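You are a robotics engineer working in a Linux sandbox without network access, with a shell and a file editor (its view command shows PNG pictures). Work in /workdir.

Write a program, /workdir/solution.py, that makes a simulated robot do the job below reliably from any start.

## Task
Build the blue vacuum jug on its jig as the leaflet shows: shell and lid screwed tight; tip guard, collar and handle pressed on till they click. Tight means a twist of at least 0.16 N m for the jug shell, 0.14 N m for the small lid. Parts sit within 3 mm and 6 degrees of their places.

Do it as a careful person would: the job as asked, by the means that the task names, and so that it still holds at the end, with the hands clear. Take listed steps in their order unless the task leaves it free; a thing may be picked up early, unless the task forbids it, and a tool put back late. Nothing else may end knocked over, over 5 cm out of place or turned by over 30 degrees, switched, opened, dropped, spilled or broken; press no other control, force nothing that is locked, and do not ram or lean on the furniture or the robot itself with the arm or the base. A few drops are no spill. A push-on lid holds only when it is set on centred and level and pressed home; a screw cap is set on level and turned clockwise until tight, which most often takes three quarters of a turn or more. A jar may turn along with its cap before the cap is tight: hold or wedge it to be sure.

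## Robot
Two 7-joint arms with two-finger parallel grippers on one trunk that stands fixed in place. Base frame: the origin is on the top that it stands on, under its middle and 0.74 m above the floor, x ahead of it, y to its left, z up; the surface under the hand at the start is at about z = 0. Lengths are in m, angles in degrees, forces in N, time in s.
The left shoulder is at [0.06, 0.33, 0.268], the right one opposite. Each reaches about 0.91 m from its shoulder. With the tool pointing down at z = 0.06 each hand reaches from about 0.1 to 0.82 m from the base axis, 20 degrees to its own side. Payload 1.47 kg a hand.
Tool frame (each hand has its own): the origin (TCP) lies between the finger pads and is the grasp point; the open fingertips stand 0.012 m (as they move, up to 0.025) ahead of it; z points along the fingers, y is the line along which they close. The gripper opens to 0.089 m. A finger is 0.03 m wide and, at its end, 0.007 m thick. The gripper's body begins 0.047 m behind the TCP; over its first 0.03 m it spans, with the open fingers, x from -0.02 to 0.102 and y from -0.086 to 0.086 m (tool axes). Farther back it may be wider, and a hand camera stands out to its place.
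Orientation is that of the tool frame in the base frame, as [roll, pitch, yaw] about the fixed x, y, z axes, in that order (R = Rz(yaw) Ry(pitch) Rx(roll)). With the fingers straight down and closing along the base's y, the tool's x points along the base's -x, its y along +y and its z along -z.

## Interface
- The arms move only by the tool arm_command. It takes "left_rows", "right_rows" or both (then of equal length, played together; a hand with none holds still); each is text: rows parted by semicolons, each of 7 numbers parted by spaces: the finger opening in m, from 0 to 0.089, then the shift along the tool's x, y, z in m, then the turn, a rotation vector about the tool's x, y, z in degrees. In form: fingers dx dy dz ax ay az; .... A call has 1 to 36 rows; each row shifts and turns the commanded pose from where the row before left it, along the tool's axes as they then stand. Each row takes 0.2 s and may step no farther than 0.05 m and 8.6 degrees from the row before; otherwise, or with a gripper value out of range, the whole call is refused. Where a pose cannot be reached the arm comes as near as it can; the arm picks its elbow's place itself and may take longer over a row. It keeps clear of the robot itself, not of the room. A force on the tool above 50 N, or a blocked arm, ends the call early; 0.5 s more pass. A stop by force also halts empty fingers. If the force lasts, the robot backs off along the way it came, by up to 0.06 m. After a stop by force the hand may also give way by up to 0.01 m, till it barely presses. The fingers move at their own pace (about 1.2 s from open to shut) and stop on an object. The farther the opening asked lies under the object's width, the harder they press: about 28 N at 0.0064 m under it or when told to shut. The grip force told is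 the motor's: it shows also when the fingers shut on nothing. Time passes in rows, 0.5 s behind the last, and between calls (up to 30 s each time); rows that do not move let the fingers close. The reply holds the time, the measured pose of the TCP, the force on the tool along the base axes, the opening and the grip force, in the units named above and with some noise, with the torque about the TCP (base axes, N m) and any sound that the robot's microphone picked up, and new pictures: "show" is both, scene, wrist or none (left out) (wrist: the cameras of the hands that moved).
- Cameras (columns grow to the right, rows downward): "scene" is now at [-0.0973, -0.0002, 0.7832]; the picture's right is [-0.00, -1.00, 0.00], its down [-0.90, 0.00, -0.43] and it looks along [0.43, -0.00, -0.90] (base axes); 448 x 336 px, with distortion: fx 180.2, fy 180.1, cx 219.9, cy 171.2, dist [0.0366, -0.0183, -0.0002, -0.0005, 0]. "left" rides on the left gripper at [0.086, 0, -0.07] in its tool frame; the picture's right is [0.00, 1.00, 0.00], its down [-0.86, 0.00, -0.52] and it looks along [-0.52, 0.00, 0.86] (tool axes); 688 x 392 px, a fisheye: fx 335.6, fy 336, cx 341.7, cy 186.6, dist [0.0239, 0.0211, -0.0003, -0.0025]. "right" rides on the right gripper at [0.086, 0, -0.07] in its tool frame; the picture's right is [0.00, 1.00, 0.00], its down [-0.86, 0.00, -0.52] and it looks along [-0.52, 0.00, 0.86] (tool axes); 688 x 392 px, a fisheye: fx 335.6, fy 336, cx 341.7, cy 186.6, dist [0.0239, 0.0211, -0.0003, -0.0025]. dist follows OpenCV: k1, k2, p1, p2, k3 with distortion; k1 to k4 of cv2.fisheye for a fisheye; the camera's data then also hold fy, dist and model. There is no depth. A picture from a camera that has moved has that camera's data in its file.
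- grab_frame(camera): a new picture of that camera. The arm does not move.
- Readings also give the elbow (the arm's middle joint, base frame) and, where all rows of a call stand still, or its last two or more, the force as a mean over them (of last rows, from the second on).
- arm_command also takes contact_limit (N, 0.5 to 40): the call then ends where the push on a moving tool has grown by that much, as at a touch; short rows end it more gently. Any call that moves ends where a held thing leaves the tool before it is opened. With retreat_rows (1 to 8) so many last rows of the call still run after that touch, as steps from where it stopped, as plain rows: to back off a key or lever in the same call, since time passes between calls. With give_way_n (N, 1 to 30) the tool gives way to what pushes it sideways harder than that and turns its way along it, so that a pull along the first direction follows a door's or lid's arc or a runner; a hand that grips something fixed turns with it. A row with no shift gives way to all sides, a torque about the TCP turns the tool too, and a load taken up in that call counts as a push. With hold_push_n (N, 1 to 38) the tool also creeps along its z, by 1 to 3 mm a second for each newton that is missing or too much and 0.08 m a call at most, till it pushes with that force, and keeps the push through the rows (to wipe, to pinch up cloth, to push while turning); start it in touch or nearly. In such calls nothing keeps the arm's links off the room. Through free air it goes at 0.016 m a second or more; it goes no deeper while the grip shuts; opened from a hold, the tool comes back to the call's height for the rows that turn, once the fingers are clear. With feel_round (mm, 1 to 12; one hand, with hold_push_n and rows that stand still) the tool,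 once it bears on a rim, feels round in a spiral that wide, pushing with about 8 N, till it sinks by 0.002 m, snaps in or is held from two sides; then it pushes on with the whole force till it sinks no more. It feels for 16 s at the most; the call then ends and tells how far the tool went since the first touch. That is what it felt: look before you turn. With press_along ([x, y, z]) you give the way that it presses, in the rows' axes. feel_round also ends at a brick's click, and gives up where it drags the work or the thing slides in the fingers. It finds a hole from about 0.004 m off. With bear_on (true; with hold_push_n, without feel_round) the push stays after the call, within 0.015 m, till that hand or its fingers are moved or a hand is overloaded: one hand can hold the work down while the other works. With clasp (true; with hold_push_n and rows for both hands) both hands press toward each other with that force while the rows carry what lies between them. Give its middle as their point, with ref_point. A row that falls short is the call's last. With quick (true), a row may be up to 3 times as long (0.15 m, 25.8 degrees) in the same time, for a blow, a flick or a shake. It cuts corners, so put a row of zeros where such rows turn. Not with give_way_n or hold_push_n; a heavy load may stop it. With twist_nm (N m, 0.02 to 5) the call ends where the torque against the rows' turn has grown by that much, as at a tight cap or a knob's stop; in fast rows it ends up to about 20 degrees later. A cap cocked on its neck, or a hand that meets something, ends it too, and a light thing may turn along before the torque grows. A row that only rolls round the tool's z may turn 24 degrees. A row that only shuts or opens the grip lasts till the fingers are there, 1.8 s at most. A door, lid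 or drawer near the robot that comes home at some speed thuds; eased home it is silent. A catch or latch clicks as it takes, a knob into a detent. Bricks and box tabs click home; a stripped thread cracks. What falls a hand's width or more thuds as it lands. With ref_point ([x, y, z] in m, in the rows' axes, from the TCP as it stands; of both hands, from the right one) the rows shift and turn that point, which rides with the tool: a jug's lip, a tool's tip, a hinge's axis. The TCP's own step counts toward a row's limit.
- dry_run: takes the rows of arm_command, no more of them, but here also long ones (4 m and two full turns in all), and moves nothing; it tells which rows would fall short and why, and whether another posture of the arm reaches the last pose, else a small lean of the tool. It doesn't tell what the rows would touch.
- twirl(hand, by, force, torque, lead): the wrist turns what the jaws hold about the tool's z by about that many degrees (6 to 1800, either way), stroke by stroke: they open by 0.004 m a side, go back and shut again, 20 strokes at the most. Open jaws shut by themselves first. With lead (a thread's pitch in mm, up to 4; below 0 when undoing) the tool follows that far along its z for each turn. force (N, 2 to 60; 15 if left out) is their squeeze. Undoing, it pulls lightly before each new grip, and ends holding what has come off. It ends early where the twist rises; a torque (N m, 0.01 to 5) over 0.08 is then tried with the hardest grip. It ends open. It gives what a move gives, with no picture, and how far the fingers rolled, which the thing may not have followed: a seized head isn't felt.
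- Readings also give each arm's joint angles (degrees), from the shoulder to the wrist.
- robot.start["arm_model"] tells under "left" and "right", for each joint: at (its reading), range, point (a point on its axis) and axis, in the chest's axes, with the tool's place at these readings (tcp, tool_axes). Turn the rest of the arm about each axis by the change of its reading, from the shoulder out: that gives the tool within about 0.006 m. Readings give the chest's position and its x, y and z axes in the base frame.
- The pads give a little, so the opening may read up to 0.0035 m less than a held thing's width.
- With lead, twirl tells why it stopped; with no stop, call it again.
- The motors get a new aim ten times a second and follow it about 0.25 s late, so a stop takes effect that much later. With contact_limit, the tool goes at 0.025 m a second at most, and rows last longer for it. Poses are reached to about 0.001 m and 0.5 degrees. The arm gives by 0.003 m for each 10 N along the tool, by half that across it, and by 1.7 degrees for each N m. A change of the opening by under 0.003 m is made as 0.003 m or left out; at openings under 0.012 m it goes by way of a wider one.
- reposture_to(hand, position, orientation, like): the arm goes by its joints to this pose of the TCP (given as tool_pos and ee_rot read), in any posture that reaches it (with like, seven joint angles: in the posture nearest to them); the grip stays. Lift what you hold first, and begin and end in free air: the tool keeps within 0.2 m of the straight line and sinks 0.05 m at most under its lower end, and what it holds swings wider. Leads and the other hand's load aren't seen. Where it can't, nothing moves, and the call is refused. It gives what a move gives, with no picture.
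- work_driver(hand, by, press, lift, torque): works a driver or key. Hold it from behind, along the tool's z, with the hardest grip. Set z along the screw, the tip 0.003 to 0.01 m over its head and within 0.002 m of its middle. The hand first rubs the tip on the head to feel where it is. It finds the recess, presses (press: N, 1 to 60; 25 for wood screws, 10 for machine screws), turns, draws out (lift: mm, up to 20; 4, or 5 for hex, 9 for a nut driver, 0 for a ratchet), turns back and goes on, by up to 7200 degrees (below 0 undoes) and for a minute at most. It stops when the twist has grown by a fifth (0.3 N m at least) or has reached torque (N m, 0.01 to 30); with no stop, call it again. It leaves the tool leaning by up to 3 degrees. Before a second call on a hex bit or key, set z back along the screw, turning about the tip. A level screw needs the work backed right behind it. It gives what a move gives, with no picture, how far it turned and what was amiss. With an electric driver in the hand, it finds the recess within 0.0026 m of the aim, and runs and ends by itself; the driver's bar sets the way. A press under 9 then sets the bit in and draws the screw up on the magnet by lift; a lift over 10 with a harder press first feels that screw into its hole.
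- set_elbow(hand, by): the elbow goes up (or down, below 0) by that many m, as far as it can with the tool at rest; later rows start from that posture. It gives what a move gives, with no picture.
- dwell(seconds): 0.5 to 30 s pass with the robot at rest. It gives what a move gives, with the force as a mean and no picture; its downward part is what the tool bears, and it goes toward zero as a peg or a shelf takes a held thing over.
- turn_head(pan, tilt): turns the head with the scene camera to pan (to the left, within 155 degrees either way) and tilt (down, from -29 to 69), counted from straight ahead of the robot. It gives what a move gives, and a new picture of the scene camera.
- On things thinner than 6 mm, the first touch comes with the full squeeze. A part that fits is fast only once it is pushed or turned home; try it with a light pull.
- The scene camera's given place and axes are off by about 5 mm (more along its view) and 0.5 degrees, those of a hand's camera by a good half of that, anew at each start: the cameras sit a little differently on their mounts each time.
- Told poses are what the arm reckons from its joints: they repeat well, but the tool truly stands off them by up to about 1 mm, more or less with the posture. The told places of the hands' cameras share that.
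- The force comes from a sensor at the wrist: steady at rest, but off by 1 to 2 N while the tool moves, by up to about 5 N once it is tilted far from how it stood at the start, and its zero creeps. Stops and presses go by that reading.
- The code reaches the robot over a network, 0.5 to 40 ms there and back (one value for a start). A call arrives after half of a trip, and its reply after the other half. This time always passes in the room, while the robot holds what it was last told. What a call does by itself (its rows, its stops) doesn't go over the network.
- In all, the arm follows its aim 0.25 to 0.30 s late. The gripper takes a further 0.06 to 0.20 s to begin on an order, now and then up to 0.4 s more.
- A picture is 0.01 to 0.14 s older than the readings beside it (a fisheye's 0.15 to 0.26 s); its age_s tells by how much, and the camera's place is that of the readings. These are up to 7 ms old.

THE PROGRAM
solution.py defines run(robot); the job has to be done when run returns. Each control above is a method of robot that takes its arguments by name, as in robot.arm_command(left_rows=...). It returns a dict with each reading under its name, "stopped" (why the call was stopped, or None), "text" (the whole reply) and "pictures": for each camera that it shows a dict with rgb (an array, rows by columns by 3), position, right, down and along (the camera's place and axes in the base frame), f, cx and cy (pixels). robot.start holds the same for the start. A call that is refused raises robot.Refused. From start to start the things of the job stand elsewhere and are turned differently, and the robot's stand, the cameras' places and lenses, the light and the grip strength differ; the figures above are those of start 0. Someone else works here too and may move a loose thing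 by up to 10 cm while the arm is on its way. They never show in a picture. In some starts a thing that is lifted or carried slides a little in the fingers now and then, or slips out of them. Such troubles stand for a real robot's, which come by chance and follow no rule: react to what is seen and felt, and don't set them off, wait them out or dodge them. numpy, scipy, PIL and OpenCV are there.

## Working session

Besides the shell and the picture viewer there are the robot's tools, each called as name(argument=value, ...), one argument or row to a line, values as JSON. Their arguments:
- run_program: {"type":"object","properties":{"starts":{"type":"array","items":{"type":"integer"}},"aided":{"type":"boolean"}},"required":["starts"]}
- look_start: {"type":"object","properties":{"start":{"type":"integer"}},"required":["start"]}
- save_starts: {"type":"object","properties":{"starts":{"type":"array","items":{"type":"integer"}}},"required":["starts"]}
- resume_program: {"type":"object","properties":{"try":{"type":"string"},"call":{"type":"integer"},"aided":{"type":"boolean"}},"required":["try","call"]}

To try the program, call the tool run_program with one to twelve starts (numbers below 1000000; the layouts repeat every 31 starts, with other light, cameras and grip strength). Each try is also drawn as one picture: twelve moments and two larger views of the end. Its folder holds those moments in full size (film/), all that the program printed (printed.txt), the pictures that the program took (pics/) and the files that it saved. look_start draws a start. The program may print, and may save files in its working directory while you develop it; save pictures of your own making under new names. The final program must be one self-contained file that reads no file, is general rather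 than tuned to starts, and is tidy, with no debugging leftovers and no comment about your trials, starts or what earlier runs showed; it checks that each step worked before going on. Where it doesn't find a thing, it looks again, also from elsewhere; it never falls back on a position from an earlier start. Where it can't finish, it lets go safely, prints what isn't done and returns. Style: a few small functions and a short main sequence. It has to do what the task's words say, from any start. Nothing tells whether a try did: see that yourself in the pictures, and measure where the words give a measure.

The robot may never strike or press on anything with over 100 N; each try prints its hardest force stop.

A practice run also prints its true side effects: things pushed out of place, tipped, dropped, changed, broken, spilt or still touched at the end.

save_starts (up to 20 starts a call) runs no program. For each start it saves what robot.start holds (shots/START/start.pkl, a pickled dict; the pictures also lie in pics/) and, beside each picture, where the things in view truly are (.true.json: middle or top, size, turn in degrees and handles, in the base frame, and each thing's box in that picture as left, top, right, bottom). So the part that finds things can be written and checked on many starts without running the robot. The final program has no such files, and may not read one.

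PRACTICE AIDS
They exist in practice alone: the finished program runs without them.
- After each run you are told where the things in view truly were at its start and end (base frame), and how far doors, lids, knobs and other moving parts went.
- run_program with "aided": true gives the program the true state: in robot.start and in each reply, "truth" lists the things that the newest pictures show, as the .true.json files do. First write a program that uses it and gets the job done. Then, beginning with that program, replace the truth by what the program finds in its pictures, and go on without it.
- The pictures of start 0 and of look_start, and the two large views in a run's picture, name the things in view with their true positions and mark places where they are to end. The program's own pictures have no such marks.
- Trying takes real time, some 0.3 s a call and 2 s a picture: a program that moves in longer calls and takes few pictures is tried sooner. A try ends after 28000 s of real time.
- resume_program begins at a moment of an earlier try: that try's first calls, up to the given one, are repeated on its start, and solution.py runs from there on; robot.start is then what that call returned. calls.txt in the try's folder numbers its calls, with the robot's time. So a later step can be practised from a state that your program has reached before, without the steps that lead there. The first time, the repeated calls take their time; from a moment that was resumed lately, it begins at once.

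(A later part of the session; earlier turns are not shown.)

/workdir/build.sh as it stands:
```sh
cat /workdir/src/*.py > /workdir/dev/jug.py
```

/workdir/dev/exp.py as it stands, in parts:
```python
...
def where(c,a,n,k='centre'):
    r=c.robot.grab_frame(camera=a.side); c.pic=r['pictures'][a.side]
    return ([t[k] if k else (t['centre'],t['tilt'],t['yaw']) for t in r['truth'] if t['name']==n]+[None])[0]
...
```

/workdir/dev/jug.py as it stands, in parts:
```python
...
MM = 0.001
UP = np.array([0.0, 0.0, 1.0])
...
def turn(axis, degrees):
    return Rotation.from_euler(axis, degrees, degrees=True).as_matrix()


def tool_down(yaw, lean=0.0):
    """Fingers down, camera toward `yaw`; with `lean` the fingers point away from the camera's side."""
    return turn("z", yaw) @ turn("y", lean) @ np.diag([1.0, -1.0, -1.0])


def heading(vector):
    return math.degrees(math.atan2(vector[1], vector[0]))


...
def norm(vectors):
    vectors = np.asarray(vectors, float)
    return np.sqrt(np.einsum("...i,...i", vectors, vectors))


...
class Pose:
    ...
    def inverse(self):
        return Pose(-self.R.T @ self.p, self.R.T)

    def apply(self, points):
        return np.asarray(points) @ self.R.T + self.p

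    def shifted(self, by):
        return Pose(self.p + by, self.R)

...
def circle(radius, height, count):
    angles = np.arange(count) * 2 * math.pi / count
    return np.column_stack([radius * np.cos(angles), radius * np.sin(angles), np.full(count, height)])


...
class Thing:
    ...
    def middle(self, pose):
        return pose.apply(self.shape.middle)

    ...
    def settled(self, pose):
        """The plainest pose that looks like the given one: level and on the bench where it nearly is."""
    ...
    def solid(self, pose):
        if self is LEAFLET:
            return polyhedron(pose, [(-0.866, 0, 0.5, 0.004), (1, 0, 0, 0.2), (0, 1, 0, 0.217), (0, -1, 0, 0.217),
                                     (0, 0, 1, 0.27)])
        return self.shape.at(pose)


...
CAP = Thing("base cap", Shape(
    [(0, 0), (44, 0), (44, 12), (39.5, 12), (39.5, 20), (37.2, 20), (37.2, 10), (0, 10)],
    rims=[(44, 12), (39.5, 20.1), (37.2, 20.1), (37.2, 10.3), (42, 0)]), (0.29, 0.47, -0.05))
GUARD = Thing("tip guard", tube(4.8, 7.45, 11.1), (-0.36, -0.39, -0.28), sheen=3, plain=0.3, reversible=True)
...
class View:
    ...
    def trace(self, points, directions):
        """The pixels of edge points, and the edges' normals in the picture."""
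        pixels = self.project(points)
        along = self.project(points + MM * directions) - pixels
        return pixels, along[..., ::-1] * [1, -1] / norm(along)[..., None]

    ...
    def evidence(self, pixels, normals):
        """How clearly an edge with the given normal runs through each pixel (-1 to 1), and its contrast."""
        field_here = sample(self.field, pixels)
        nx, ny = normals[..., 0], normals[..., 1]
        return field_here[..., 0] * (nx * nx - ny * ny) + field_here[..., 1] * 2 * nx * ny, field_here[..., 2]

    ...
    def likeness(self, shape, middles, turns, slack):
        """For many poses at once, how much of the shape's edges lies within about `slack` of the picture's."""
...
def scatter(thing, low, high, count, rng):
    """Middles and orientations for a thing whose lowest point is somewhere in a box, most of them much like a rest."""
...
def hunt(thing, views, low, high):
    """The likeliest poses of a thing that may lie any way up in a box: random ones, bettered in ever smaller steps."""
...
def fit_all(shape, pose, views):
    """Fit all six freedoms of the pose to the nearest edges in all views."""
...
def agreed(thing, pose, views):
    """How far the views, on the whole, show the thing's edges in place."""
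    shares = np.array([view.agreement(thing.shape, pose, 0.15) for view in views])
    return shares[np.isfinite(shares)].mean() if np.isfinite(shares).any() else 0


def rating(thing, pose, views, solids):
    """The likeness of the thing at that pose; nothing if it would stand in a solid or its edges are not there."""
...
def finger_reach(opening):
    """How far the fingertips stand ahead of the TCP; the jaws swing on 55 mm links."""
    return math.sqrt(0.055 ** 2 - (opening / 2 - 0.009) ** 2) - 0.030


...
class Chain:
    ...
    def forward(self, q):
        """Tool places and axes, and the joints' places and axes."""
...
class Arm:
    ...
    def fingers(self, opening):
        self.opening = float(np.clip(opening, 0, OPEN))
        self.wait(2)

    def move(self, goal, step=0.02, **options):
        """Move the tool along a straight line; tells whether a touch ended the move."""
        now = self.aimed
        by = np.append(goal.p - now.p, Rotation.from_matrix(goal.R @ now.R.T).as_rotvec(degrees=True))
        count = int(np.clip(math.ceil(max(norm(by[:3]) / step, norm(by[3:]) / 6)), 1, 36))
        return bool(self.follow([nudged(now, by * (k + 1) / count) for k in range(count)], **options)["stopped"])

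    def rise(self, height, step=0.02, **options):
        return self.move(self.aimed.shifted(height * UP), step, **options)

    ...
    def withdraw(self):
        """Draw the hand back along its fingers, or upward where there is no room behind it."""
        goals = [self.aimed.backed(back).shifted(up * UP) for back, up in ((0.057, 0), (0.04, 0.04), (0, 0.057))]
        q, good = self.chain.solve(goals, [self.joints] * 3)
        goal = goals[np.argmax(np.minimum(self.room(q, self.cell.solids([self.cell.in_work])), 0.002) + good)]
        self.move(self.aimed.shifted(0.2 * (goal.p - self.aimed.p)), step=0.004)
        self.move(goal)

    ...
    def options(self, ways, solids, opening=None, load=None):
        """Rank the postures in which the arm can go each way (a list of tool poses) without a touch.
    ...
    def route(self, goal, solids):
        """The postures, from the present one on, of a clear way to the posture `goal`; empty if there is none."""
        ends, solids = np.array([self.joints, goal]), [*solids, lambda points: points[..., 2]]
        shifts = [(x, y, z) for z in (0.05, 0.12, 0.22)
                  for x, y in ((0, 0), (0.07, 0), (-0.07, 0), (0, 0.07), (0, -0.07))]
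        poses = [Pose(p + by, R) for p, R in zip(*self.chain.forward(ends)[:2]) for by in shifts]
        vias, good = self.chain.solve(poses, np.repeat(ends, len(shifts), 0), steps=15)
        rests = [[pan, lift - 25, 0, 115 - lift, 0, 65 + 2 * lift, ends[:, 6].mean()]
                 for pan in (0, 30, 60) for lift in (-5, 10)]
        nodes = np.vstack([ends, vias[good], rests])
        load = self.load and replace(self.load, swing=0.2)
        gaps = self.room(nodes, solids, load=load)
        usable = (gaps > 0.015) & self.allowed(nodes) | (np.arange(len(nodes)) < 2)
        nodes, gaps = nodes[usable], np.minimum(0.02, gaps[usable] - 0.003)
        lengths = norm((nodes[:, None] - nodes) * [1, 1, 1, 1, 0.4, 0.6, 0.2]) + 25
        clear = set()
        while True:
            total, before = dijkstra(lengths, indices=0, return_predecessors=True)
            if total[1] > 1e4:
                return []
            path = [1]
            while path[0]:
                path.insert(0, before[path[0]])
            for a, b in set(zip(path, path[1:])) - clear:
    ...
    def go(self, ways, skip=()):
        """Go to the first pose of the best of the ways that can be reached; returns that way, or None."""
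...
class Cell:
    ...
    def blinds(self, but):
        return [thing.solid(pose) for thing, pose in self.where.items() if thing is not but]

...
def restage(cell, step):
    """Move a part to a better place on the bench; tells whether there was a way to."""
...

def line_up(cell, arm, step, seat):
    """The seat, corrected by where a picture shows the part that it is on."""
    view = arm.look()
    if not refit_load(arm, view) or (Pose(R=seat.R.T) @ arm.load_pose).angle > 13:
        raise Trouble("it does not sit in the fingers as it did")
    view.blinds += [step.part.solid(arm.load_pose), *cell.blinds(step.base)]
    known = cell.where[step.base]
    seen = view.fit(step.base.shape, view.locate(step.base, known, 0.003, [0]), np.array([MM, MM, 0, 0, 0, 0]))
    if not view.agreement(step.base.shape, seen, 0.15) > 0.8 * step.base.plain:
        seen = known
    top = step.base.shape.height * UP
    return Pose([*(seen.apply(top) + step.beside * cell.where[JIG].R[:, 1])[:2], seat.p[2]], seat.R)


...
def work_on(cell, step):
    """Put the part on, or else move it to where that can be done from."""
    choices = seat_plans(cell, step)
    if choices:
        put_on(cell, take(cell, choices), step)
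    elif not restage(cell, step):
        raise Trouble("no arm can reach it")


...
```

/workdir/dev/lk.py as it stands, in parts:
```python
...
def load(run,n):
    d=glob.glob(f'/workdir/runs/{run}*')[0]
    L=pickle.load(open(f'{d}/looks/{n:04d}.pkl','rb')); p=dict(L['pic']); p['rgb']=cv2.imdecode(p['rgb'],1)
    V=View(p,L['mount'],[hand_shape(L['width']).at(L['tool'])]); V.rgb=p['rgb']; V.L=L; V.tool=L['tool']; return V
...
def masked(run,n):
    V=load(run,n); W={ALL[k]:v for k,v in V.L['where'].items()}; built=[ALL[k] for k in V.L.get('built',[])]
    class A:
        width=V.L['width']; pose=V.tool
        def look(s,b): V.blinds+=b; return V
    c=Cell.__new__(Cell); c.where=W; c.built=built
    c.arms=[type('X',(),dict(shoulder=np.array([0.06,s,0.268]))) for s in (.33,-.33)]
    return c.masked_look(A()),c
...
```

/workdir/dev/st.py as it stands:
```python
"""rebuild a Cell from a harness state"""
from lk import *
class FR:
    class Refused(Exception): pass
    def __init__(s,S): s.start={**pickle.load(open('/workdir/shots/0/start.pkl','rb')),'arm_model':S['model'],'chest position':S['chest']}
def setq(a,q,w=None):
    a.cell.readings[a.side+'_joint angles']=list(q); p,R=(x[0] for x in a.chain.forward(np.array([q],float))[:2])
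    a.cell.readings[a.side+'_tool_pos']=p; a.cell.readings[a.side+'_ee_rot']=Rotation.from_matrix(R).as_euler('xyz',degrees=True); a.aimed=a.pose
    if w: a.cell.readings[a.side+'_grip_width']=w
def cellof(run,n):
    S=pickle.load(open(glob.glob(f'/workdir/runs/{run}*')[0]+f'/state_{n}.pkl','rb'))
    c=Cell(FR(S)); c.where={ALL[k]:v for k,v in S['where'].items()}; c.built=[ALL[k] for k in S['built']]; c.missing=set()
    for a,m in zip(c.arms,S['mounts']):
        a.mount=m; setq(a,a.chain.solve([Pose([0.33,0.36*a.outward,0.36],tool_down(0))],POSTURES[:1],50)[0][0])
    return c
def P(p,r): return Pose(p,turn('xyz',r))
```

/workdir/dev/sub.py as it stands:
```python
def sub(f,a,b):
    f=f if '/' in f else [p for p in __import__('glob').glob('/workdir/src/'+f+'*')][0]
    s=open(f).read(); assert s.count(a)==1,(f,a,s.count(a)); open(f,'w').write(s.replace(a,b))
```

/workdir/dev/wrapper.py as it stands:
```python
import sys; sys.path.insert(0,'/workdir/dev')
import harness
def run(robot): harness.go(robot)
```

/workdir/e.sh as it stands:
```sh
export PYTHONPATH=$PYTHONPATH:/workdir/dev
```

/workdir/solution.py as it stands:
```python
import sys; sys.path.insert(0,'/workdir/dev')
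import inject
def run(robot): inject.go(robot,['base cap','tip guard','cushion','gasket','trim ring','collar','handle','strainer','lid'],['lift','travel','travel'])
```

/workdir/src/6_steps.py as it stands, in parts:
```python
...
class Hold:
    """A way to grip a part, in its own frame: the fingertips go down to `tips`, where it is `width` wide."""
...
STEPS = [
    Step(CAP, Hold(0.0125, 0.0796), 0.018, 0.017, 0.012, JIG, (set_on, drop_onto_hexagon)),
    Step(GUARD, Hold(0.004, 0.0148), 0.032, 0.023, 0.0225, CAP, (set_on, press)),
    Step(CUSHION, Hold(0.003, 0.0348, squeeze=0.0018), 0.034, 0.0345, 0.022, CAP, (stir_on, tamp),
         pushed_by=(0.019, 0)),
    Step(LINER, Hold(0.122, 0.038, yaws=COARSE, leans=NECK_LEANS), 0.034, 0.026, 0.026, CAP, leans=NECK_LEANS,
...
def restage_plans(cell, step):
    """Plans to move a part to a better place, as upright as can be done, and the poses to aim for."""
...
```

View /workdir/m1.png

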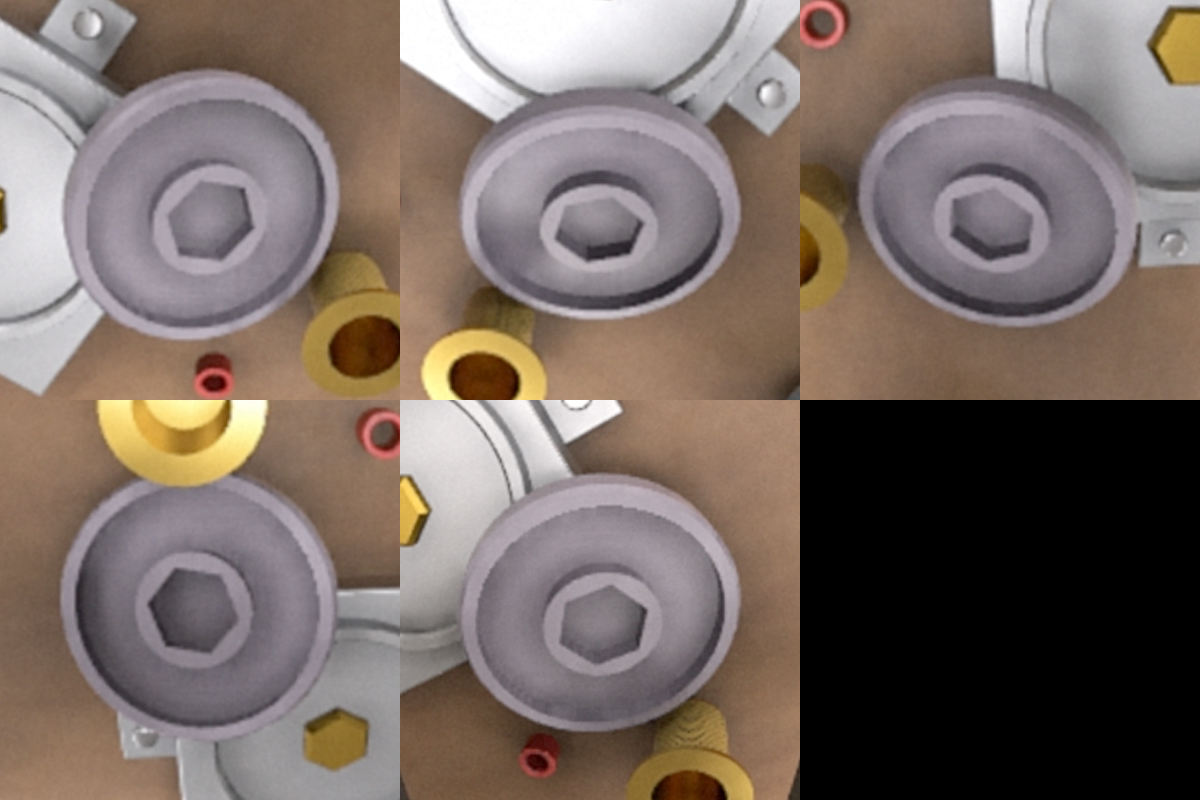

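```bash
cd /workdir && . ./e.sh; cat > dev/x17.py <<'E'
from lk import *
from scipy.optimize import minimize
Vs=[load('061_start133',n) for n in (240,243,245,248,254,286,318)]
t=Vs[0].L['truth']['small base cap']; print(t)
c=np.array([.2205,-.0375,.021])
def pose(x): R=turn('z',x[3])@turn('y',x[4]); return Pose(c+x[:3]*MM-R@[0,0,.01],R)
def ev(P,r,z):
    p=circle(r*MM,z*MM,90); d=np.cross(UP,p)/(r*MM)
    return np.mean([V.evidence(*V.trace(P.apply(p),d@P.R.T))[0].mean() for V in Vs])
best=None
for yaw in range(0,360,30):
    f=lambda x:-(ev(pose(x),x[5],0)+ev(pose(x),x[6],0)+ev(pose(x),x[7],x[8]))
    r=minimize(f,[0,0,0,yaw,165,43,39,17.5,0],method='Powell',options=dict(maxfev=900,xtol=.05))
    if best is None or r.fun<best.fun: best=r
print(best.fun,best.x); P=pose(best.x); pickle.dump(P,open('/tmp/P.pkl','wb'))
M=np.array([[ev(P,r,z) for r in np.arange(8,47,.5)] for z in np.arange(-3,22,.5)])
from scipy.ndimage import maximum_filter
for i,j in zip(*np.where((M==maximum_filter(M,3))&(M>.15))): print('r',8+j*.5,'z',-3+i*.5,round(M[i,j],2))
E
python dev/x17.py
```

```text
{'name': 'small base cap', 'centre': [0.219, -0.038, 0.021], 'size': [0.087, 0.087, 0.02], 'yaw': 111.0, 'tilt': 163, 'foot_top_z': [-0.005, 0.046]}
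-2.565569109863967 [ -1.9829  -0.2516  -1.2078 221.1504 196.2852  43.6787  38.1266  18.0369  -1.0936]
r 21.5 z -3.0 0.22
r 26.5 z -3.0 0.2
r 13.0 z -1.0 0.75
r 18.0 z -1.0 0.88
r 42.5 z -1.0 0.73
r 38.0 z -0.5 0.9
r 33.5 z 0.5 0.35
r 8.0 z 1.0 0.28
r 44.0 z 1.0 0.82
r 19.5 z 2.0 0.63
r 11.5 z 3.5 0.53
r 16.0 z 4.0 0.57
r 37.0 z 4.0 0.59
r 45.0 z 4.0 0.68
r 42.5 z 5.0 0.65
r 18.5 z 6.0 0.56
r 22.0 z 6.0 0.35
r 9.5 z 6.5 0.4
r 13.5 z 7.5 0.47
r 44.5 z 7.5 0.66
r 10.5 z 9.0 0.38
r 35.5 z 9.0 0.39
r 21.0 z 9.5 0.32
r 41.0 z 10.5 0.53
r 11.5 z 11.0 0.37
r 16.0 z 11.0 0.53
r 37.5 z 12.0 0.36
r 12.5 z 12.5 0.38
r 43.5 z 12.5 0.61
r 28.5 z 15.0 0.19
r 32.0 z 19.5 0.3
r 8.5 z 20.5 0.17
r 8.0 z 21.5 0.17
r 27.5 z 21.5 0.19
r 35.0 z 21.5 0.23
```

```bash
cd /workdir && . ./e.sh; python - <<'E'
from sub import sub
sub('2','''    [(0, 0), (44, 0), (44, 12), (39.5, 12), (39.5, 20), (37.2, 20), (37.2, 10), (0, 10)],
    rims=[(44, 12), (39.5, 20.1), (37.2, 20.1), (37.2, 10.3), (42, 0)]), (0.29, 0.47, -0.05))''','''    [(0, 0), (18, 0), (18, 7), (38, 7), (38, 0), (44, 0), (44, 12), (39.5, 12), (39.5, 20), (37.2, 20), (37.2, 10),
     (0, 10)], rims=[(44, 12), (39.5, 20.1), (37.2, 20.1), (37.2, 10.3), (42, 0), (38, 0), (18, 0), (13, 0)]),
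    (0.29, 0.47, -0.05))''')
sub('6','''JIG, (set_on, drop_onto_hexagon)),''','''JIG, (set_on, drop_onto_hexagon), spare=Hold(0, 0.036)),''')
sub('4','''        lengths = norm((nodes[:, None] - nodes) * [1, 1, 1, 1, 0.4, 0.6, 0.2]) + 25
''','''        heights = self.chain.forward(nodes)[0][:, 2] * bool(load)
        lengths = norm((nodes[:, None] - nodes) * [1, 1, 1, 1, 0.4, 0.6, 0.2]) + 25 + 400 * heights
''')
sub('4','''        """The postures, from the present one on, of a clear way to the posture `goal`; empty if there is none."""''','''        """The postures of a clear way from the present one to `goal`, a low one with a load; empty if there is none."""''')
sub('7','''def line_up(cell, arm, step, seat):''','''def drag(cell, part):
    """Set the shut fingertips on a part that no grip gets at, and draw it a little way into the open."""
    ways = draggings(cell, part)
    for arm in sorted(cell.arms, key=lambda arm: norm(arm.shoulder - cell.where[part].p)):
        arm.fingers(0)
        way = next(filter(None, (arm.go([way], [part]) for way in ways)), None)
        if way:
            print(f"drawing the {part.name} into the open")
            cell.in_work = part
            if arm.rise(-0.055, step=0.005, contact_limit=3):
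                arm.move(arm.aimed.shifted(way[2].p - way[1].p), step=0.003, hold_push_n=3)
            arm.withdraw()
            return True
    return False


def line_up(cell, arm, step, seat):''')
sub('7','''    elif not restage(cell, step):
''','''    elif not restage(cell, step) and not drag(cell, step.part):
''')
open('src/6_steps.py','a').write('''

def draggings(cell, part):
    """Ways for shut fingers to draw a part along by its top, first those that leave the most room around it."""
    pose, solids = cell.where[part], cell.solids([part])
    points = pose.apply(np.vstack(part.shape.hulls))
    highest = points[points[:, 2] > points[:, 2].max() - MM]
    top = highest[norm(highest - highest.mean(0)).argmin()] + finger_reach(0) * UP
    around = part.middle(pose) + circle(part.shape.radius + 0.015, 0, 24)

    def depth(shift):
        return -min(solid(points + share * shift).min() for solid in solids for share in (0.25, 0.5, 0.75, 1))

    shifts = [shift for shift in circle(0.025, 0, 12) if depth(shift) < max(depth(0), 0) + 2 * MM]
    shifts.sort(key=lambda shift: -sum(np.minimum(solid(around + shift), 0.03).sum() for solid in solids))
    return [[Pose(top + by, tool_down(heading(shift) + yaw)) for by in (0.045 * UP, 0, shift)]
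            for shift in shifts[:3] for yaw in (0, 180, 90, -90)]
''')
E
sh build.sh; cat dev/x16.py | head -50; cat > dev/x18.py <<'E'
from st import *
import time
Vs=[masked('061_start133',n) for n in (240,243,245,248)]; c=Vs[0][1]; Vs=[v for v,_ in Vs]
t=time.time()
for mid,half in (([.22,-.04,0],[.015,.015,.006]),([.28,.01,.02],[.08,.08,.02])):
    mid,half=np.array(mid),np.array(half)
    ps=[fit_all(CAP.shape,p,Vs) for p in hunt(CAP,Vs,np.maximum(mid-half,[-1,-1,0]),mid+half)]
    sol=[*c.blinds(None),lambda p:p[...,2]]
    for p in ps: print(CAP.middle(p),round(p.tilt),round(rating(CAP,p,Vs,sol),2),round(agreed(CAP,p,Vs),2))
best=max(ps,key=lambda p:rating(CAP,p,Vs,sol))
C=cellof('061_start133',int(sorted(glob.glob('runs/061_start133/state_*'))[0].split('_')[-1][:-4])); C.where=dict(c.where); C.where[CAP]=CAP.settled(best)
for pose in (C.where[CAP],Pose([.3,.44,.02],turn('y',180))):
    C.where[CAP]=pose; t=time.time(); f,s=restage_plans(C,STEPS[0]); print(time.time()-t,[(a.side,round(l.rest.tilt),round(l.cost,1),round(180-(pose@l.pose.inverse()).tilt)) for a,l,q in f])
    print([(w[2].p-w[1].p).round(3) for w in draggings(C,CAP)][::4])
V,c=masked('061_start134',288); C=cellof('061_start134',241); C.where=dict(c.where); C.where[GUARD]=Pose([.3009,.0442,.029],turn('z',38)@turn('y',89.5))
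ws=draggings(C,GUARD); print([(w[2].p-w[1].p).round(3) for w in ws][::4],ws[0][1].p,[len(a.options(ws,C.solids([GUARD]),0)) for a in C.arms])
E
python dev/x18.py
```

```text
from st import *
import time
from harness import fmt
c=cellof('058_start125',int(sys.argv[1])); rng=np.random.default_rng(1)
for part,tilts in ((STRAINER,(180,)),(LID,(180,160))):
    step=STEP_OF[part]; old=c.where[part]
    for tilt in tilts:
      for k in range(2):
        P_=list(itertools.islice(free_places(c,part),6)); at=P_[rng.integers(6)]
        R=turn('z',rng.uniform(0,360))@(turn('x',90) if part is HANDLE else turn('y',tilt)@turn('z',rng.uniform(0,360) if part is LID else 90+rng.choice([-43,0,43])))
        c.where[part]=part.settled(Pose(at-R@part.shape.middle,R)); t0=time.time()
        d=len(seat_plans(c,step)); ch,spots=restage_plans(c,step)
        print(part.name,tilt,at[:2],'direct',d,[(a.side[0],'rel',round(180-l.pose.tilt),'take',round(180-(c.where[part]@l.pose.inverse()).tilt),'rest',round(l.rest.tilt),round(l.cost,1)) for a,l,q in ch[:2]],round(time.time()-t0),flush=True)
    c.where[part]=old
[ 0.2183 -0.038   0.0207] 164 0.54 0.82
[ 0.2183 -0.0381  0.0228] 13 0.44 0.45
[ 0.2183 -0.038   0.0207] 164 0.55 0.83
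[ 0.2183 -0.038   0.0207] 164 0.54 0.82
[ 0.2184 -0.0383  0.0222] 11 0.43 0.44
[0.277  0.0086 0.0213] 10 0 0.3
[ 0.2233 -0.0446  0.0286] 28 0.0 0.26
[ 0.2194 -0.0348  0.0327] 145 0.0 0.25
8.90218472480774 [('right', 70, 22.9, 40), ('left', 70, 22.9, 40), ('right', 70, 22.8, 39), ('right', 70, 22.9, 42), ('right', 70, 23.1, 48)]
[array([ 0.013, -0.022,  0.   ]), array([ 0.022, -0.013,  0.   ]), array([ 0.   , -0.025,  0.   ])]
9.78807783126831 [('right', 75, 24.4, 55), ('right', 75, 24.4, 55), ('right', 75, 24.4, 55), ('right', 75, 24.4, 55), ('right', 75, 24.4, 55)]
[array([0.025, 0.   , 0.   ]), array([0.022, 0.013, 0.   ]), array([0.013, 0.022, 0.   ])]
[array([ 0.022, -0.013,  0.   ]), array([0.025, 0.   , 0.   ]), array([ 0.013, -0.022,  0.   ])] [0.3096 0.051  0.0608] [57, 53]
```

```bash
cd /workdir && . ./e.sh; python - <<'E'
from sub import sub
sub('6','''    around = part.middle(pose) + circle(part.shape.radius + 0.015, 0, 24)

    def depth(shift):
        return -min(solid(points + share * shift).min() for solid in solids for share in (0.25, 0.5, 0.75, 1))

    shifts = [shift for shift in circle(0.025, 0, 12) if depth(shift) < max(depth(0), 0) + 2 * MM]
    shifts.sort(key=lambda shift: -sum(np.minimum(solid(around + shift), 0.03).sum() for solid in solids))
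''','''
    def room(offsets):
        return np.min([solid(part.middle(pose) + offsets) for solid in solids], 0)

    least, around = min(0.8 * room(np.zeros((1, 3)))[0], part.shape.radius), circle(part.shape.radius + 0.015, 0, 24)
    shifts = [shift for shift in circle(0.025, 0, 12) if room(np.linspace(0, shift, 9)).min() > least]
    shifts.sort(key=lambda shift: -np.sqrt(np.maximum(room(around + shift), 0)).sum())
''')
E
sh build.sh; cat > dev/x18.py <<'E'
from st import *
import time
Vs=[masked('061_start133',n) for n in (240,243,245,248)]; c=Vs[0][1]; Vs=[v for v,_ in Vs]
T=pickle.load(open('/tmp/P.pkl','rb')); T=fit_all(CAP.shape,T,Vs); size=np.median(norm(np.vstack(CAP.shape.hulls)-CAP.shape.middle)); print(size)
sc=lambda m,R,s: sum(v.likeness(CAP.shape,m,R,s*size) for v in Vs)
mid,half=np.array([.28,.01,.02]),np.array([.08,.08,.02])
m,R=scatter(CAP,mid-half,mid+half,20000,np.random.default_rng(0)); s=sc(m,R,.2); o=np.argsort(-s)
print([round(float(sc(CAP.middle(T)[None],T.R[None],k)[0]),2) for k in (.2,.1,.05,.03)],s[o[[0,10,100,400,1000]]])
near=(norm(m-CAP.middle(T))<.012)&(R[:,:,2]@T.R[:,2]>.9); print(near.sum(),np.sort(s[near])[::-1][:5],np.histogram(R[:,2,2],8)[0])
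for p in hunt(CAP,Vs,mid-half,mid+half): print(CAP.middle(p),round(p.tilt),sc(CAP.middle(p)[None],p.R[None],.03))
V,c=masked('061_start134',288); C=cellof('061_start134',241); C.where=dict(c.where); C.where[GUARD]=Pose([.3009,.0442,.029],turn('z',38)@turn('y',89.5))
ws=draggings(C,GUARD); print([(w[2].p-w[1].p).round(3) for w in ws][::4],ws[0][1].p,[len(a.options(ws,C.solids([GUARD]),0)) for a in C.arms])
E
python dev/x18.py
```

```text
0.03930651981541993
[2.46, 2.41, 2.33, 2.23] [2.4411 2.3778 2.0097 1.6756 1.4394]
24 [2.389  2.3778 2.3605 2.3561 2.352 ] [5247 2590 1607 1102  300  662 1380 7112]
[ 0.2188 -0.0384  0.0208] 165 [2.3221]
[ 0.219  -0.038   0.0217] 164 [2.2304]
[ 0.2182 -0.0384  0.0225] 12 [2.0198]
[0.2766 0.0081 0.0212] 12 [1.074]
[ 0.2234 -0.0445  0.0292] 28 [1.1215]
[ 0.2195 -0.0347  0.034 ] 146 [1.0951]
[array([-0.022,  0.012,  0.   ]), array([-0.025,  0.   ,  0.   ]), array([0.   , 0.025, 0.   ])] [0.3096 0.051  0.0608] [59, 53]
```

```bash
cd /workdir && cp dev/wrapper.py solution.py
```

```text
(no output)
```

run_program(
  starts=[164,165,166,167,176,179,181,182,183,184,185,133],
  aided=true,
)

```text
start 164: the program ran to its end; ended at 1190 s after 742 calls; force stops 0; side effects: none; picture: runs/062_start164/film.png
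truly, at the start (base frame, m): small base cap middle [0.102, 0.198, 0.01], turned 130.0 degrees; rubber cushion middle [0.223, 0.258, 0.006], turned -60.0 degrees; glass liner middle [0.569, 0.309, 0.068], turned 79.0 degrees; neck gasket middle [0.219, 0.163, 0.006], turned -162.0 degrees; trim ring middle [0.427, -0.102, 0.002], turned -85.0 degrees; short strainer middle [0.154, -0.038, 0.021], turned -137.0 degrees; tip guard middle [0.169, 0.023, 0.006], turned -11.0 degrees; jug shell middle [0.354, 0.103, 0.043], turned -143.0 degrees; spout collar middle [0.21, -0.403, 0.018], turned 124.0 degrees; jug handle middle [0.415, -0.251, 0.064], turned 90.0 degrees; small lid middle [0.193, -0.187, 0.016], turned 77.0 degrees; leaflet middle [0.585, -0.013, 0.133], turned -90.0 degrees
truly, at the end (base frame, m): small base cap middle [0.28, 0.01, 0.022], turned 145.0 degrees; trim ring middle [0.28, 0.01, 0.146], turned -87.0 degrees; jug shell middle [0.28, 0.01, 0.092], turned -27.0 degrees; spout collar middle [0.28, 0.011, 0.167], turned -92.0 degrees; jug handle middle [0.282, 0.068, 0.132], turned -92.0 degrees; small lid middle [0.28, 0.017, 0.188], turned -93.0 degrees
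moving the shell to a free place
moving the collar to a free place
moving the base cap to a free place
liner: the left hand did not get there (stopped in row 5 (left hand): the held thing left the tool; the commanded pose is now the measured one)
shell: it is not where it was
shell: the right hand did not get there (stopped in row 4 (right hand): the held thing left the tool; the commanded pose is now the measured one)
the jug is built

start 165: the program ran to its end; ended at 873 s after 547 calls; force stops 0; side effects: none; picture: runs/062_start165/film.png
truly, at the start (base frame, m): small base cap middle [0.238, 0.295, 0.01], turned 16.0 degrees; rubber cushion middle [0.393, 0.15, 0.006], turned 26.0 degrees; glass liner middle [0.371, 0.257, 0.068], turned -63.0 degrees; neck gasket middle [0.5, 0.351, 0.006], turned -120.0 degrees; trim ring middle [0.321, -0.223, 0.002], turned 0.0 degrees; short strainer middle [0.067, -0.079, 0.021], turned -146.0 degrees; tip guard middle [0.379, 0.051, 0.006], turned -2.0 degrees; jug shell middle [0.244, 0.475, 0.043], turned 68.0 degrees; spout collar middle [0.375, -0.051, 0.018], turned -170.0 degrees; jug handle middle [0.415, -0.201, 0.064], turned 90.0 degrees; small lid middle [0.256, -0.118, 0.016], turned 135.0 degrees; leaflet middle [0.58, 0.055, 0.133], turned -91.0 degrees
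truly, at the end (base frame, m): small base cap middle [0.28, 0.06, 0.022], turned -35.0 degrees; trim ring middle [0.28, 0.06, 0.146], turned 0.0 degrees; jug shell middle [0.28, 0.06, 0.092], turned 153.0 degrees; spout collar middle [0.28, 0.061, 0.167], turned -91.0 degrees; jug handle middle [0.281, 0.118, 0.132], turned -92.0 degrees; small lid middle [0.28, 0.067, 0.188], turned -89.0 degrees
moving the shell to a free place
moving the strainer to a free place
the jug is built

start 166: the program ran to its end; ended at 1055 s after 633 calls; force stops 0; side effects: none; picture: runs/062_start166/film.png
truly, at the start (base frame, m): small base cap middle [0.073, 0.159, 0.01], turned 158.0 degrees; rubber cushion middle [0.235, 0.263, 0.006], turned 147.0 degrees; glass liner middle [0.245, 0.494, 0.068], turned -90.0 degrees; neck gasket middle [0.276, 0.163, 0.006], turned -11.0 degrees; trim ring middle [0.323, -0.208, 0.002], turned -167.0 degrees; short strainer middle [0.417, -0.112, 0.021], turned -41.0 degrees; tip guard middle [0.135, -0.05, 0.006], turned 96.0 degrees; jug shell middle [0.419, 0.103, 0.043], turned 5.0 degrees; spout collar middle [0.224, -0.32, 0.018], turned -86.0 degrees; jug handle middle [0.415, -0.251, 0.064], turned 90.0 degrees; small lid middle [0.407, -0.384, 0.016], turned -35.0 degrees; leaflet middle [0.581, -0.052, 0.133], turned -88.0 degrees
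truly, at the end (base frame, m): small base cap middle [0.28, 0.01, 0.022], turned 145.0 degrees; glass liner middle [0.281, 0.01, 0.094], turned 175.0 degrees; neck gasket middle [0.28, 0.01, 0.159], turned -50.0 degrees; trim ring middle [0.281, 0.01, 0.146], turned -165.0 degrees; short strainer middle [0.281, 0.011, 0.15], turned -18.0 degrees; jug shell middle [0.28, 0.01, 0.092], turned -164.0 degrees; spout collar middle [0.28, 0.011, 0.167], turned -90.0 degrees; jug handle middle [0.28, 0.068, 0.132], turned -90.0 degrees; small lid middle [0.28, 0.017, 0.188], turned -90.0 degrees
moving the shell to a free place
moving the collar to a free place
collar: it is not where it was
moving the collar to a free place
base cap: there is no way to it
moving the base cap to a free place
the jug is built

start 167: the program ran to its end; ended at 965 s after 595 calls; force stops 0; side effects: none; picture: runs/062_start167/film.png
truly, at the start (base frame, m): small base cap middle [0.104, 0.165, 0.01], turned -27.0 degrees; rubber cushion middle [0.294, 0.458, 0.006], turned -148.0 degrees; glass liner middle [0.416, 0.199, 0.068], turned -130.0 degrees; neck gasket middle [0.196, 0.376, 0.006], turned -170.0 degrees; trim ring middle [0.284, 0.0, 0.002], turned -46.0 degrees; short strainer middle [0.252, -0.15, 0.021], turned 88.0 degrees; tip guard middle [0.235, 0.541, 0.006], turned -62.0 degrees; jug shell middle [0.417, 0.339, 0.043], turned -31.0 degrees; spout collar middle [0.388, 0.056, 0.018], turned 176.0 degrees; jug handle middle [0.415, -0.101, 0.064], turned 90.0 degrees; small lid middle [0.408, -0.199, 0.016], turned -133.0 degrees; leaflet middle [0.584, 0.16, 0.133], turned -90.0 degrees
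truly, at the end (base frame, m): small base cap middle [0.28, 0.16, 0.022], turned -35.0 degrees; trim ring middle [0.28, 0.16, 0.146], turned -43.0 degrees; short strainer middle [0.28, 0.161, 0.15], turned 117.0 degrees; jug shell middle [0.28, 0.16, 0.092], turned 60.0 degrees; spout collar middle [0.28, 0.161, 0.167], turned -92.0 degrees; jug handle middle [0.282, 0.218, 0.132], turned -92.0 degrees; small lid middle [0.28, 0.167, 0.188], turned -91.0 degrees; leaflet middle [0.584, 0.16, 0.133], turned -90.0 degrees
moving the shell to a free place
base cap: there is no way to it
base cap: there is no way to it
moving the base cap to a free place
the jug is built

start 176: the program ran to its end; ended at 1223 s after 761 calls; force stops 0; side effects: none; picture: runs/062_start176/film.png
truly, at the start (base frame, m): small base cap middle [0.252, 0.292, 0.01], turned 51.0 degrees; rubber cushion middle [0.431, 0.109, 0.006], turned -125.0 degrees; glass liner middle [0.405, 0.38, 0.072], turned -90.0 degrees; neck gasket middle [0.239, 0.398, 0.006], turned 20.0 degrees; trim ring middle [0.091, -0.187, 0.002], turned -130.0 degrees; short strainer middle [0.255, -0.007, 0.021], turned -92.0 degrees; tip guard middle [0.35, 0.249, 0.006], turned -159.0 degrees; jug shell middle [0.439, 0.576, 0.043], turned 76.0 degrees; spout collar middle [0.372, -0.27, 0.018], turned -164.0 degrees; jug handle middle [0.415, -0.151, 0.064], turned 90.0 degrees; small lid middle [0.14, 0.106, 0.016], turned -95.0 degrees; leaflet middle [0.584, 0.11, 0.133], turned -90.0 degrees
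truly, at the end (base frame, m): small base cap middle [0.28, 0.11, 0.022], turned -155.0 degrees; trim ring middle [0.28, 0.111, 0.146], turned -158.0 degrees; jug shell middle [0.28, 0.11, 0.092], turned 0.0 degrees; spout collar middle [0.28, 0.111, 0.167], turned -91.0 degrees; jug handle middle [0.281, 0.168, 0.132], turned -91.0 degrees; small lid middle [0.28, 0.117, 0.188], turned -93.0 degrees; leaflet middle [0.584, 0.11, 0.133], turned -90.0 degrees
moving the shell to a free place
moving the trim ring to a free place
the collar is fast, though the picture does not show it quite in its place
handle: it does not click
moving the handle to a free place
the handle is fast, though the picture does not show it quite in its place
the jug is built

start 179: the program ran to its end; ended at 931 s after 578 calls; force stops 0; side effects: none; picture: runs/062_start179/film.png
truly, at the start (base frame, m): small base cap middle [0.125, 0.197, 0.01], turned -49.0 degrees; rubber cushion middle [0.265, 0.346, 0.006], turned -64.0 degrees; glass liner middle [0.486, 0.422, 0.068], turned 45.0 degrees; neck gasket middle [0.239, 0.496, 0.006], turned -129.0 degrees; trim ring middle [0.549, -0.272, 0.002], turned 138.0 degrees; short strainer middle [0.313, -0.181, 0.021], turned -88.0 degrees; tip guard middle [0.164, 0.004, 0.006], turned 144.0 degrees; jug shell middle [0.333, 0.141, 0.043], turned -123.0 degrees; spout collar middle [0.415, 0.005, 0.018], turned -81.0 degrees; jug handle middle [0.415, -0.251, 0.064], turned 90.0 degrees; small lid middle [0.34, -0.334, 0.016], turned -117.0 degrees; leaflet middle [0.574, 0.058, 0.133], turned -92.0 degrees
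truly, at the end (base frame, m): small base cap middle [0.28, 0.01, 0.022], turned -95.0 degrees; trim ring middle [0.281, 0.01, 0.146], turned -162.0 degrees; short strainer middle [0.28, 0.009, 0.15], turned -88.0 degrees; jug shell middle [0.28, 0.01, 0.092], turned 105.0 degrees; spout collar middle [0.28, 0.011, 0.167], turned -89.0 degrees; jug handle middle [0.279, 0.068, 0.132], turned -89.0 degrees; small lid middle [0.28, 0.017, 0.188], turned -90.0 degrees
moving the cushion to a free place
moving the shell to a free place
moving the base cap to a free place
the jug is built

start 181: the program ran to its end; ended at 959 s after 587 calls; force stops 0; side effects: none; picture: runs/062_start181/film.png
truly, at the start (base frame, m): small base cap middle [0.095, 0.125, 0.01], turned -117.0 degrees; rubber cushion middle [0.176, 0.354, 0.006], turned -30.0 degrees; glass liner middle [0.405, 0.28, 0.072], turned -90.0 degrees; neck gasket middle [0.28, 0.372, 0.006], turned -160.0 degrees; trim ring middle [0.125, -0.051, 0.002], turned -100.0 degrees; short strainer middle [0.137, -0.207, 0.021], turned -161.0 degrees; tip guard middle [0.421, 0.127, 0.006], turned 21.0 degrees; jug shell middle [0.332, 0.153, 0.068], turned -115.0 degrees; spout collar middle [0.416, -0.13, 0.018], turned -127.0 degrees; jug handle middle [0.415, -0.251, 0.064], turned 90.0 degrees; small lid middle [0.235, -0.145, 0.016], turned 105.0 degrees; leaflet middle [0.584, 0.035, 0.133], turned -90.0 degrees
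truly, at the end (base frame, m): small base cap middle [0.28, 0.01, 0.022], turned 86.0 degrees; trim ring middle [0.28, 0.01, 0.146], turned -160.0 degrees; jug shell middle [0.28, 0.01, 0.092], turned 96.0 degrees; spout collar middle [0.28, 0.011, 0.167], turned -89.0 degrees; jug handle middle [0.279, 0.068, 0.132], turned -89.0 degrees; small lid middle [0.28, 0.017, 0.188], turned -89.0 degrees
moving the cushion to a free place
cushion: the left hand did not get there (stopped in row 5 (left hand): the held thing left the tool; the commanded pose is now the measured one)
moving the cushion to a free place
moving the strainer to a free place
the tip guard is fast, though the picture does not show it quite in its place
the jug is built

start 182: the program ran to its end; ended at 851 s after 517 calls; force stops 0; side effects: none; picture: runs/062_start182/film.png
truly, at the start (base frame, m): small base cap middle [0.198, 0.053, 0.01], turned 107.0 degrees; rubber cushion middle [0.5, 0.165, 0.006], turned -131.0 degrees; glass liner middle [0.367, 0.392, 0.068], turned -155.0 degrees; neck gasket middle [0.332, 0.15, 0.006], turned -158.0 degrees; trim ring middle [0.223, -0.291, 0.002], turned -35.0 degrees; short strainer middle [0.156, -0.121, 0.021], turned -73.0 degrees; tip guard middle [0.159, 0.205, 0.006], turned -105.0 degrees; jug shell middle [0.423, -0.003, 0.043], turned 9.0 degrees; spout collar middle [0.399, -0.155, 0.018], turned 82.0 degrees; jug handle middle [0.415, -0.351, 0.064], turned 90.0 degrees; small lid middle [0.26, -0.411, 0.016], turned 1.0 degrees; leaflet middle [0.584, -0.09, 0.133], turned -90.0 degrees
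truly, at the end (base frame, m): small base cap middle [0.28, -0.09, 0.022], turned 85.0 degrees; trim ring middle [0.28, -0.091, 0.146], turned -66.0 degrees; short strainer middle [0.279, -0.089, 0.15], turned -46.0 degrees; jug shell middle [0.28, -0.09, 0.092], turned 109.0 degrees; spout collar middle [0.28, -0.089, 0.167], turned -90.0 degrees; jug handle middle [0.28, -0.032, 0.132], turned -90.0 degrees; small lid middle [0.28, -0.083, 0.188], turned -92.0 degrees
moving the shell to a free place
the jug is built

start 183: the program ran to its end; ended at 912 s after 574 calls; force stops 0; side effects: none; picture: runs/062_start183/film.png
truly, at the start (base frame, m): small base cap middle [0.117, -0.037, 0.01], turned -170.0 degrees; rubber cushion middle [0.405, 0.07, 0.006], turned 83.0 degrees; glass liner middle [0.316, 0.103, 0.068], turned 160.0 degrees; neck gasket middle [0.301, 0.191, 0.006], turned -106.0 degrees; trim ring middle [0.387, -0.225, 0.002], turned 157.0 degrees; short strainer middle [0.222, -0.23, 0.021], turned -155.0 degrees; tip guard middle [0.212, 0.012, 0.006], turned -108.0 degrees; jug shell middle [0.098, 0.17, 0.043], turned -157.0 degrees; spout collar middle [0.416, -0.097, 0.018], turned -64.0 degrees; jug handle middle [0.415, -0.351, 0.064], turned 90.0 degrees; small lid middle [0.307, -0.459, 0.016], turned 5.0 degrees; leaflet middle [0.584, -0.09, 0.133], turned -90.0 degrees
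truly, at the end (base frame, m): small base cap middle [0.28, -0.09, 0.022], turned -155.0 degrees; trim ring middle [0.28, -0.09, 0.146], turned -174.0 degrees; short strainer middle [0.279, -0.09, 0.15], turned -127.0 degrees; jug shell middle [0.28, -0.09, 0.092], turned 147.0 degrees; spout collar middle [0.28, -0.089, 0.167], turned -90.0 degrees; jug handle middle [0.279, -0.032, 0.132], turned -89.0 degrees; small lid middle [0.28, -0.083, 0.188], turned -91.0 degrees
moving the shell to a free place
liner: it is not where it was
liner: it is not seen in its place
the jug is built

start 184: the program ran to its end; ended at 1352 s after 943 calls; force stops 1, the hardest at 50 N; side effects: none; picture: runs/062_start184/film.png
truly, at the start (base frame, m): small base cap middle [0.141, 0.021, 0.01], turned -76.0 degrees; rubber cushion middle [0.195, 0.373, 0.006], turned -171.0 degrees; glass liner middle [0.47, 0.324, 0.068], turned 14.0 degrees; neck gasket middle [0.172, 0.153, 0.006], turned 4.0 degrees; trim ring middle [0.353, -0.399, 0.002], turned 177.0 degrees; short strainer middle [0.399, -0.028, 0.021], turned 172.0 degrees; tip guard middle [0.234, 0.241, 0.006], turned -113.0 degrees; jug shell middle [0.403, 0.154, 0.043], turned -14.0 degrees; spout collar middle [0.362, -0.127, 0.018], turned -113.0 degrees; jug handle middle [0.415, -0.251, 0.064], turned 90.0 degrees; small lid middle [0.178, -0.132, 0.016], turned -116.0 degrees; leaflet middle [0.584, 0.01, 0.133], turned -90.0 degrees
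truly, at the end (base frame, m): small base cap middle [0.28, 0.01, 0.022], turned -94.0 degrees; trim ring middle [0.28, 0.011, 0.146], turned -123.0 degrees; jug shell middle [0.28, 0.01, 0.092], turned 95.0 degrees; spout collar middle [0.28, 0.011, 0.167], turned -89.0 degrees; jug handle middle [0.279, 0.068, 0.132], turned -89.0 degrees; small lid middle [0.28, 0.017, 0.188], turned -89.0 degrees
moving the cushion to a free place
moving the shell to a free place
handle: it stays 8 mm too high
handle: it stays 9 mm too high
handle: it stays 9 mm too high
the jug is built

start 185: the program ran to its end; ended at 327 s after 159 calls; force stops 0; side effects: none; picture: runs/062_start185/film.png
truly, at the start (base frame, m): small base cap middle [0.087, 0.091, 0.01], turned -180.0 degrees; rubber cushion middle [0.201, 0.27, 0.006], turned 27.0 degrees; glass liner middle [0.375, -0.01, 0.044], turned 102.0 degrees; neck gasket middle [0.266, 0.384, 0.006], turned 33.0 degrees; trim ring middle [0.184, 0.109, 0.002], turned 162.0 degrees; short strainer middle [0.502, -0.27, 0.021], turned 69.0 degrees; tip guard middle [0.424, 0.392, 0.006], turned -144.0 degrees; jug shell middle [0.315, 0.146, 0.043], turned -169.0 degrees; spout collar middle [0.274, -0.209, 0.018], turned 84.0 degrees; jug handle middle [0.365, -0.301, 0.064], turned 90.0 degrees; small lid middle [0.265, -0.323, 0.016], turned 153.0 degrees; leaflet middle [0.52, -0.007, 0.133], turned -92.0 degrees
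truly, at the end (base frame, m): small base cap middle [0.087, 0.091, 0.01], turned -180.0 degrees; rubber cushion middle [0.201, 0.27, 0.006], turned 27.0 degrees; glass liner middle [0.375, -0.01, 0.044], turned 102.0 degrees; neck gasket middle [0.266, 0.384, 0.006], turned 33.0 degrees; trim ring middle [0.184, 0.109, 0.002], turned 162.0 degrees; short strainer middle [0.502, -0.27, 0.021], turned 69.0 degrees; tip guard middle [0.424, 0.392, 0.006], turned -144.0 degrees; jug shell middle [0.315, 0.146, 0.043], turned -169.0 degrees; spout collar middle [0.274, -0.209, 0.018], turned 84.0 degrees; jug handle middle [0.365, -0.301, 0.064], turned 90.0 degrees; small lid middle [0.265, -0.323, 0.016], turned 153.0 degrees; leaflet middle [0.52, -0.007, 0.133], turned -92.0 degrees
moving the liner to a free place
liner: it is not where it was
moving the liner to a free place
liner: it is not where it was
moving the liner to a free place
liner: it is not where it was
EXC SystemError('dev abort')

start 133: the program ran to its end; ended at 983 s after 597 calls; force stops 0; side effects: none; picture: runs/062_start133/film.png
truly, at the start (base frame, m): small base cap middle [0.102, 0.198, 0.01], turned 130.0 degrees; rubber cushion middle [0.223, 0.258, 0.006], turned -60.0 degrees; glass liner middle [0.569, 0.309, 0.068], turned 79.0 degrees; neck gasket middle [0.219, 0.163, 0.006], turned -162.0 degrees; trim ring middle [0.427, -0.102, 0.002], turned -85.0 degrees; short strainer middle [0.154, -0.038, 0.021], turned -137.0 degrees; tip guard middle [0.169, 0.023, 0.006], turned -11.0 degrees; jug shell middle [0.354, 0.103, 0.043], turned -143.0 degrees; spout collar middle [0.21, -0.403, 0.018], turned 124.0 degrees; jug handle middle [0.415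, -0.251, 0.064], turned 90.0 degrees; small lid middle [0.193, -0.187, 0.016], turned 77.0 degrees; leaflet middle [0.585, -0.013, 0.133], turned -90.0 degrees
truly, at the end (base frame, m): small base cap middle [0.28, 0.01, 0.022], turned 146.0 degrees; trim ring middle [0.28, 0.01, 0.146], turned -84.0 degrees; jug shell middle [0.28, 0.01, 0.092], turned 88.0 degrees; spout collar middle [0.28, 0.011, 0.167], turned -90.0 degrees; jug handle middle [0.28, 0.068, 0.132], turned -90.0 degrees; small lid middle [0.28, 0.017, 0.188], turned -90.0 degrees
moving the shell to a free place
moving the collar to a free place
moving the base cap to a free place
the collar is fast, though the picture does not show it quite in its place
the jug is built
```

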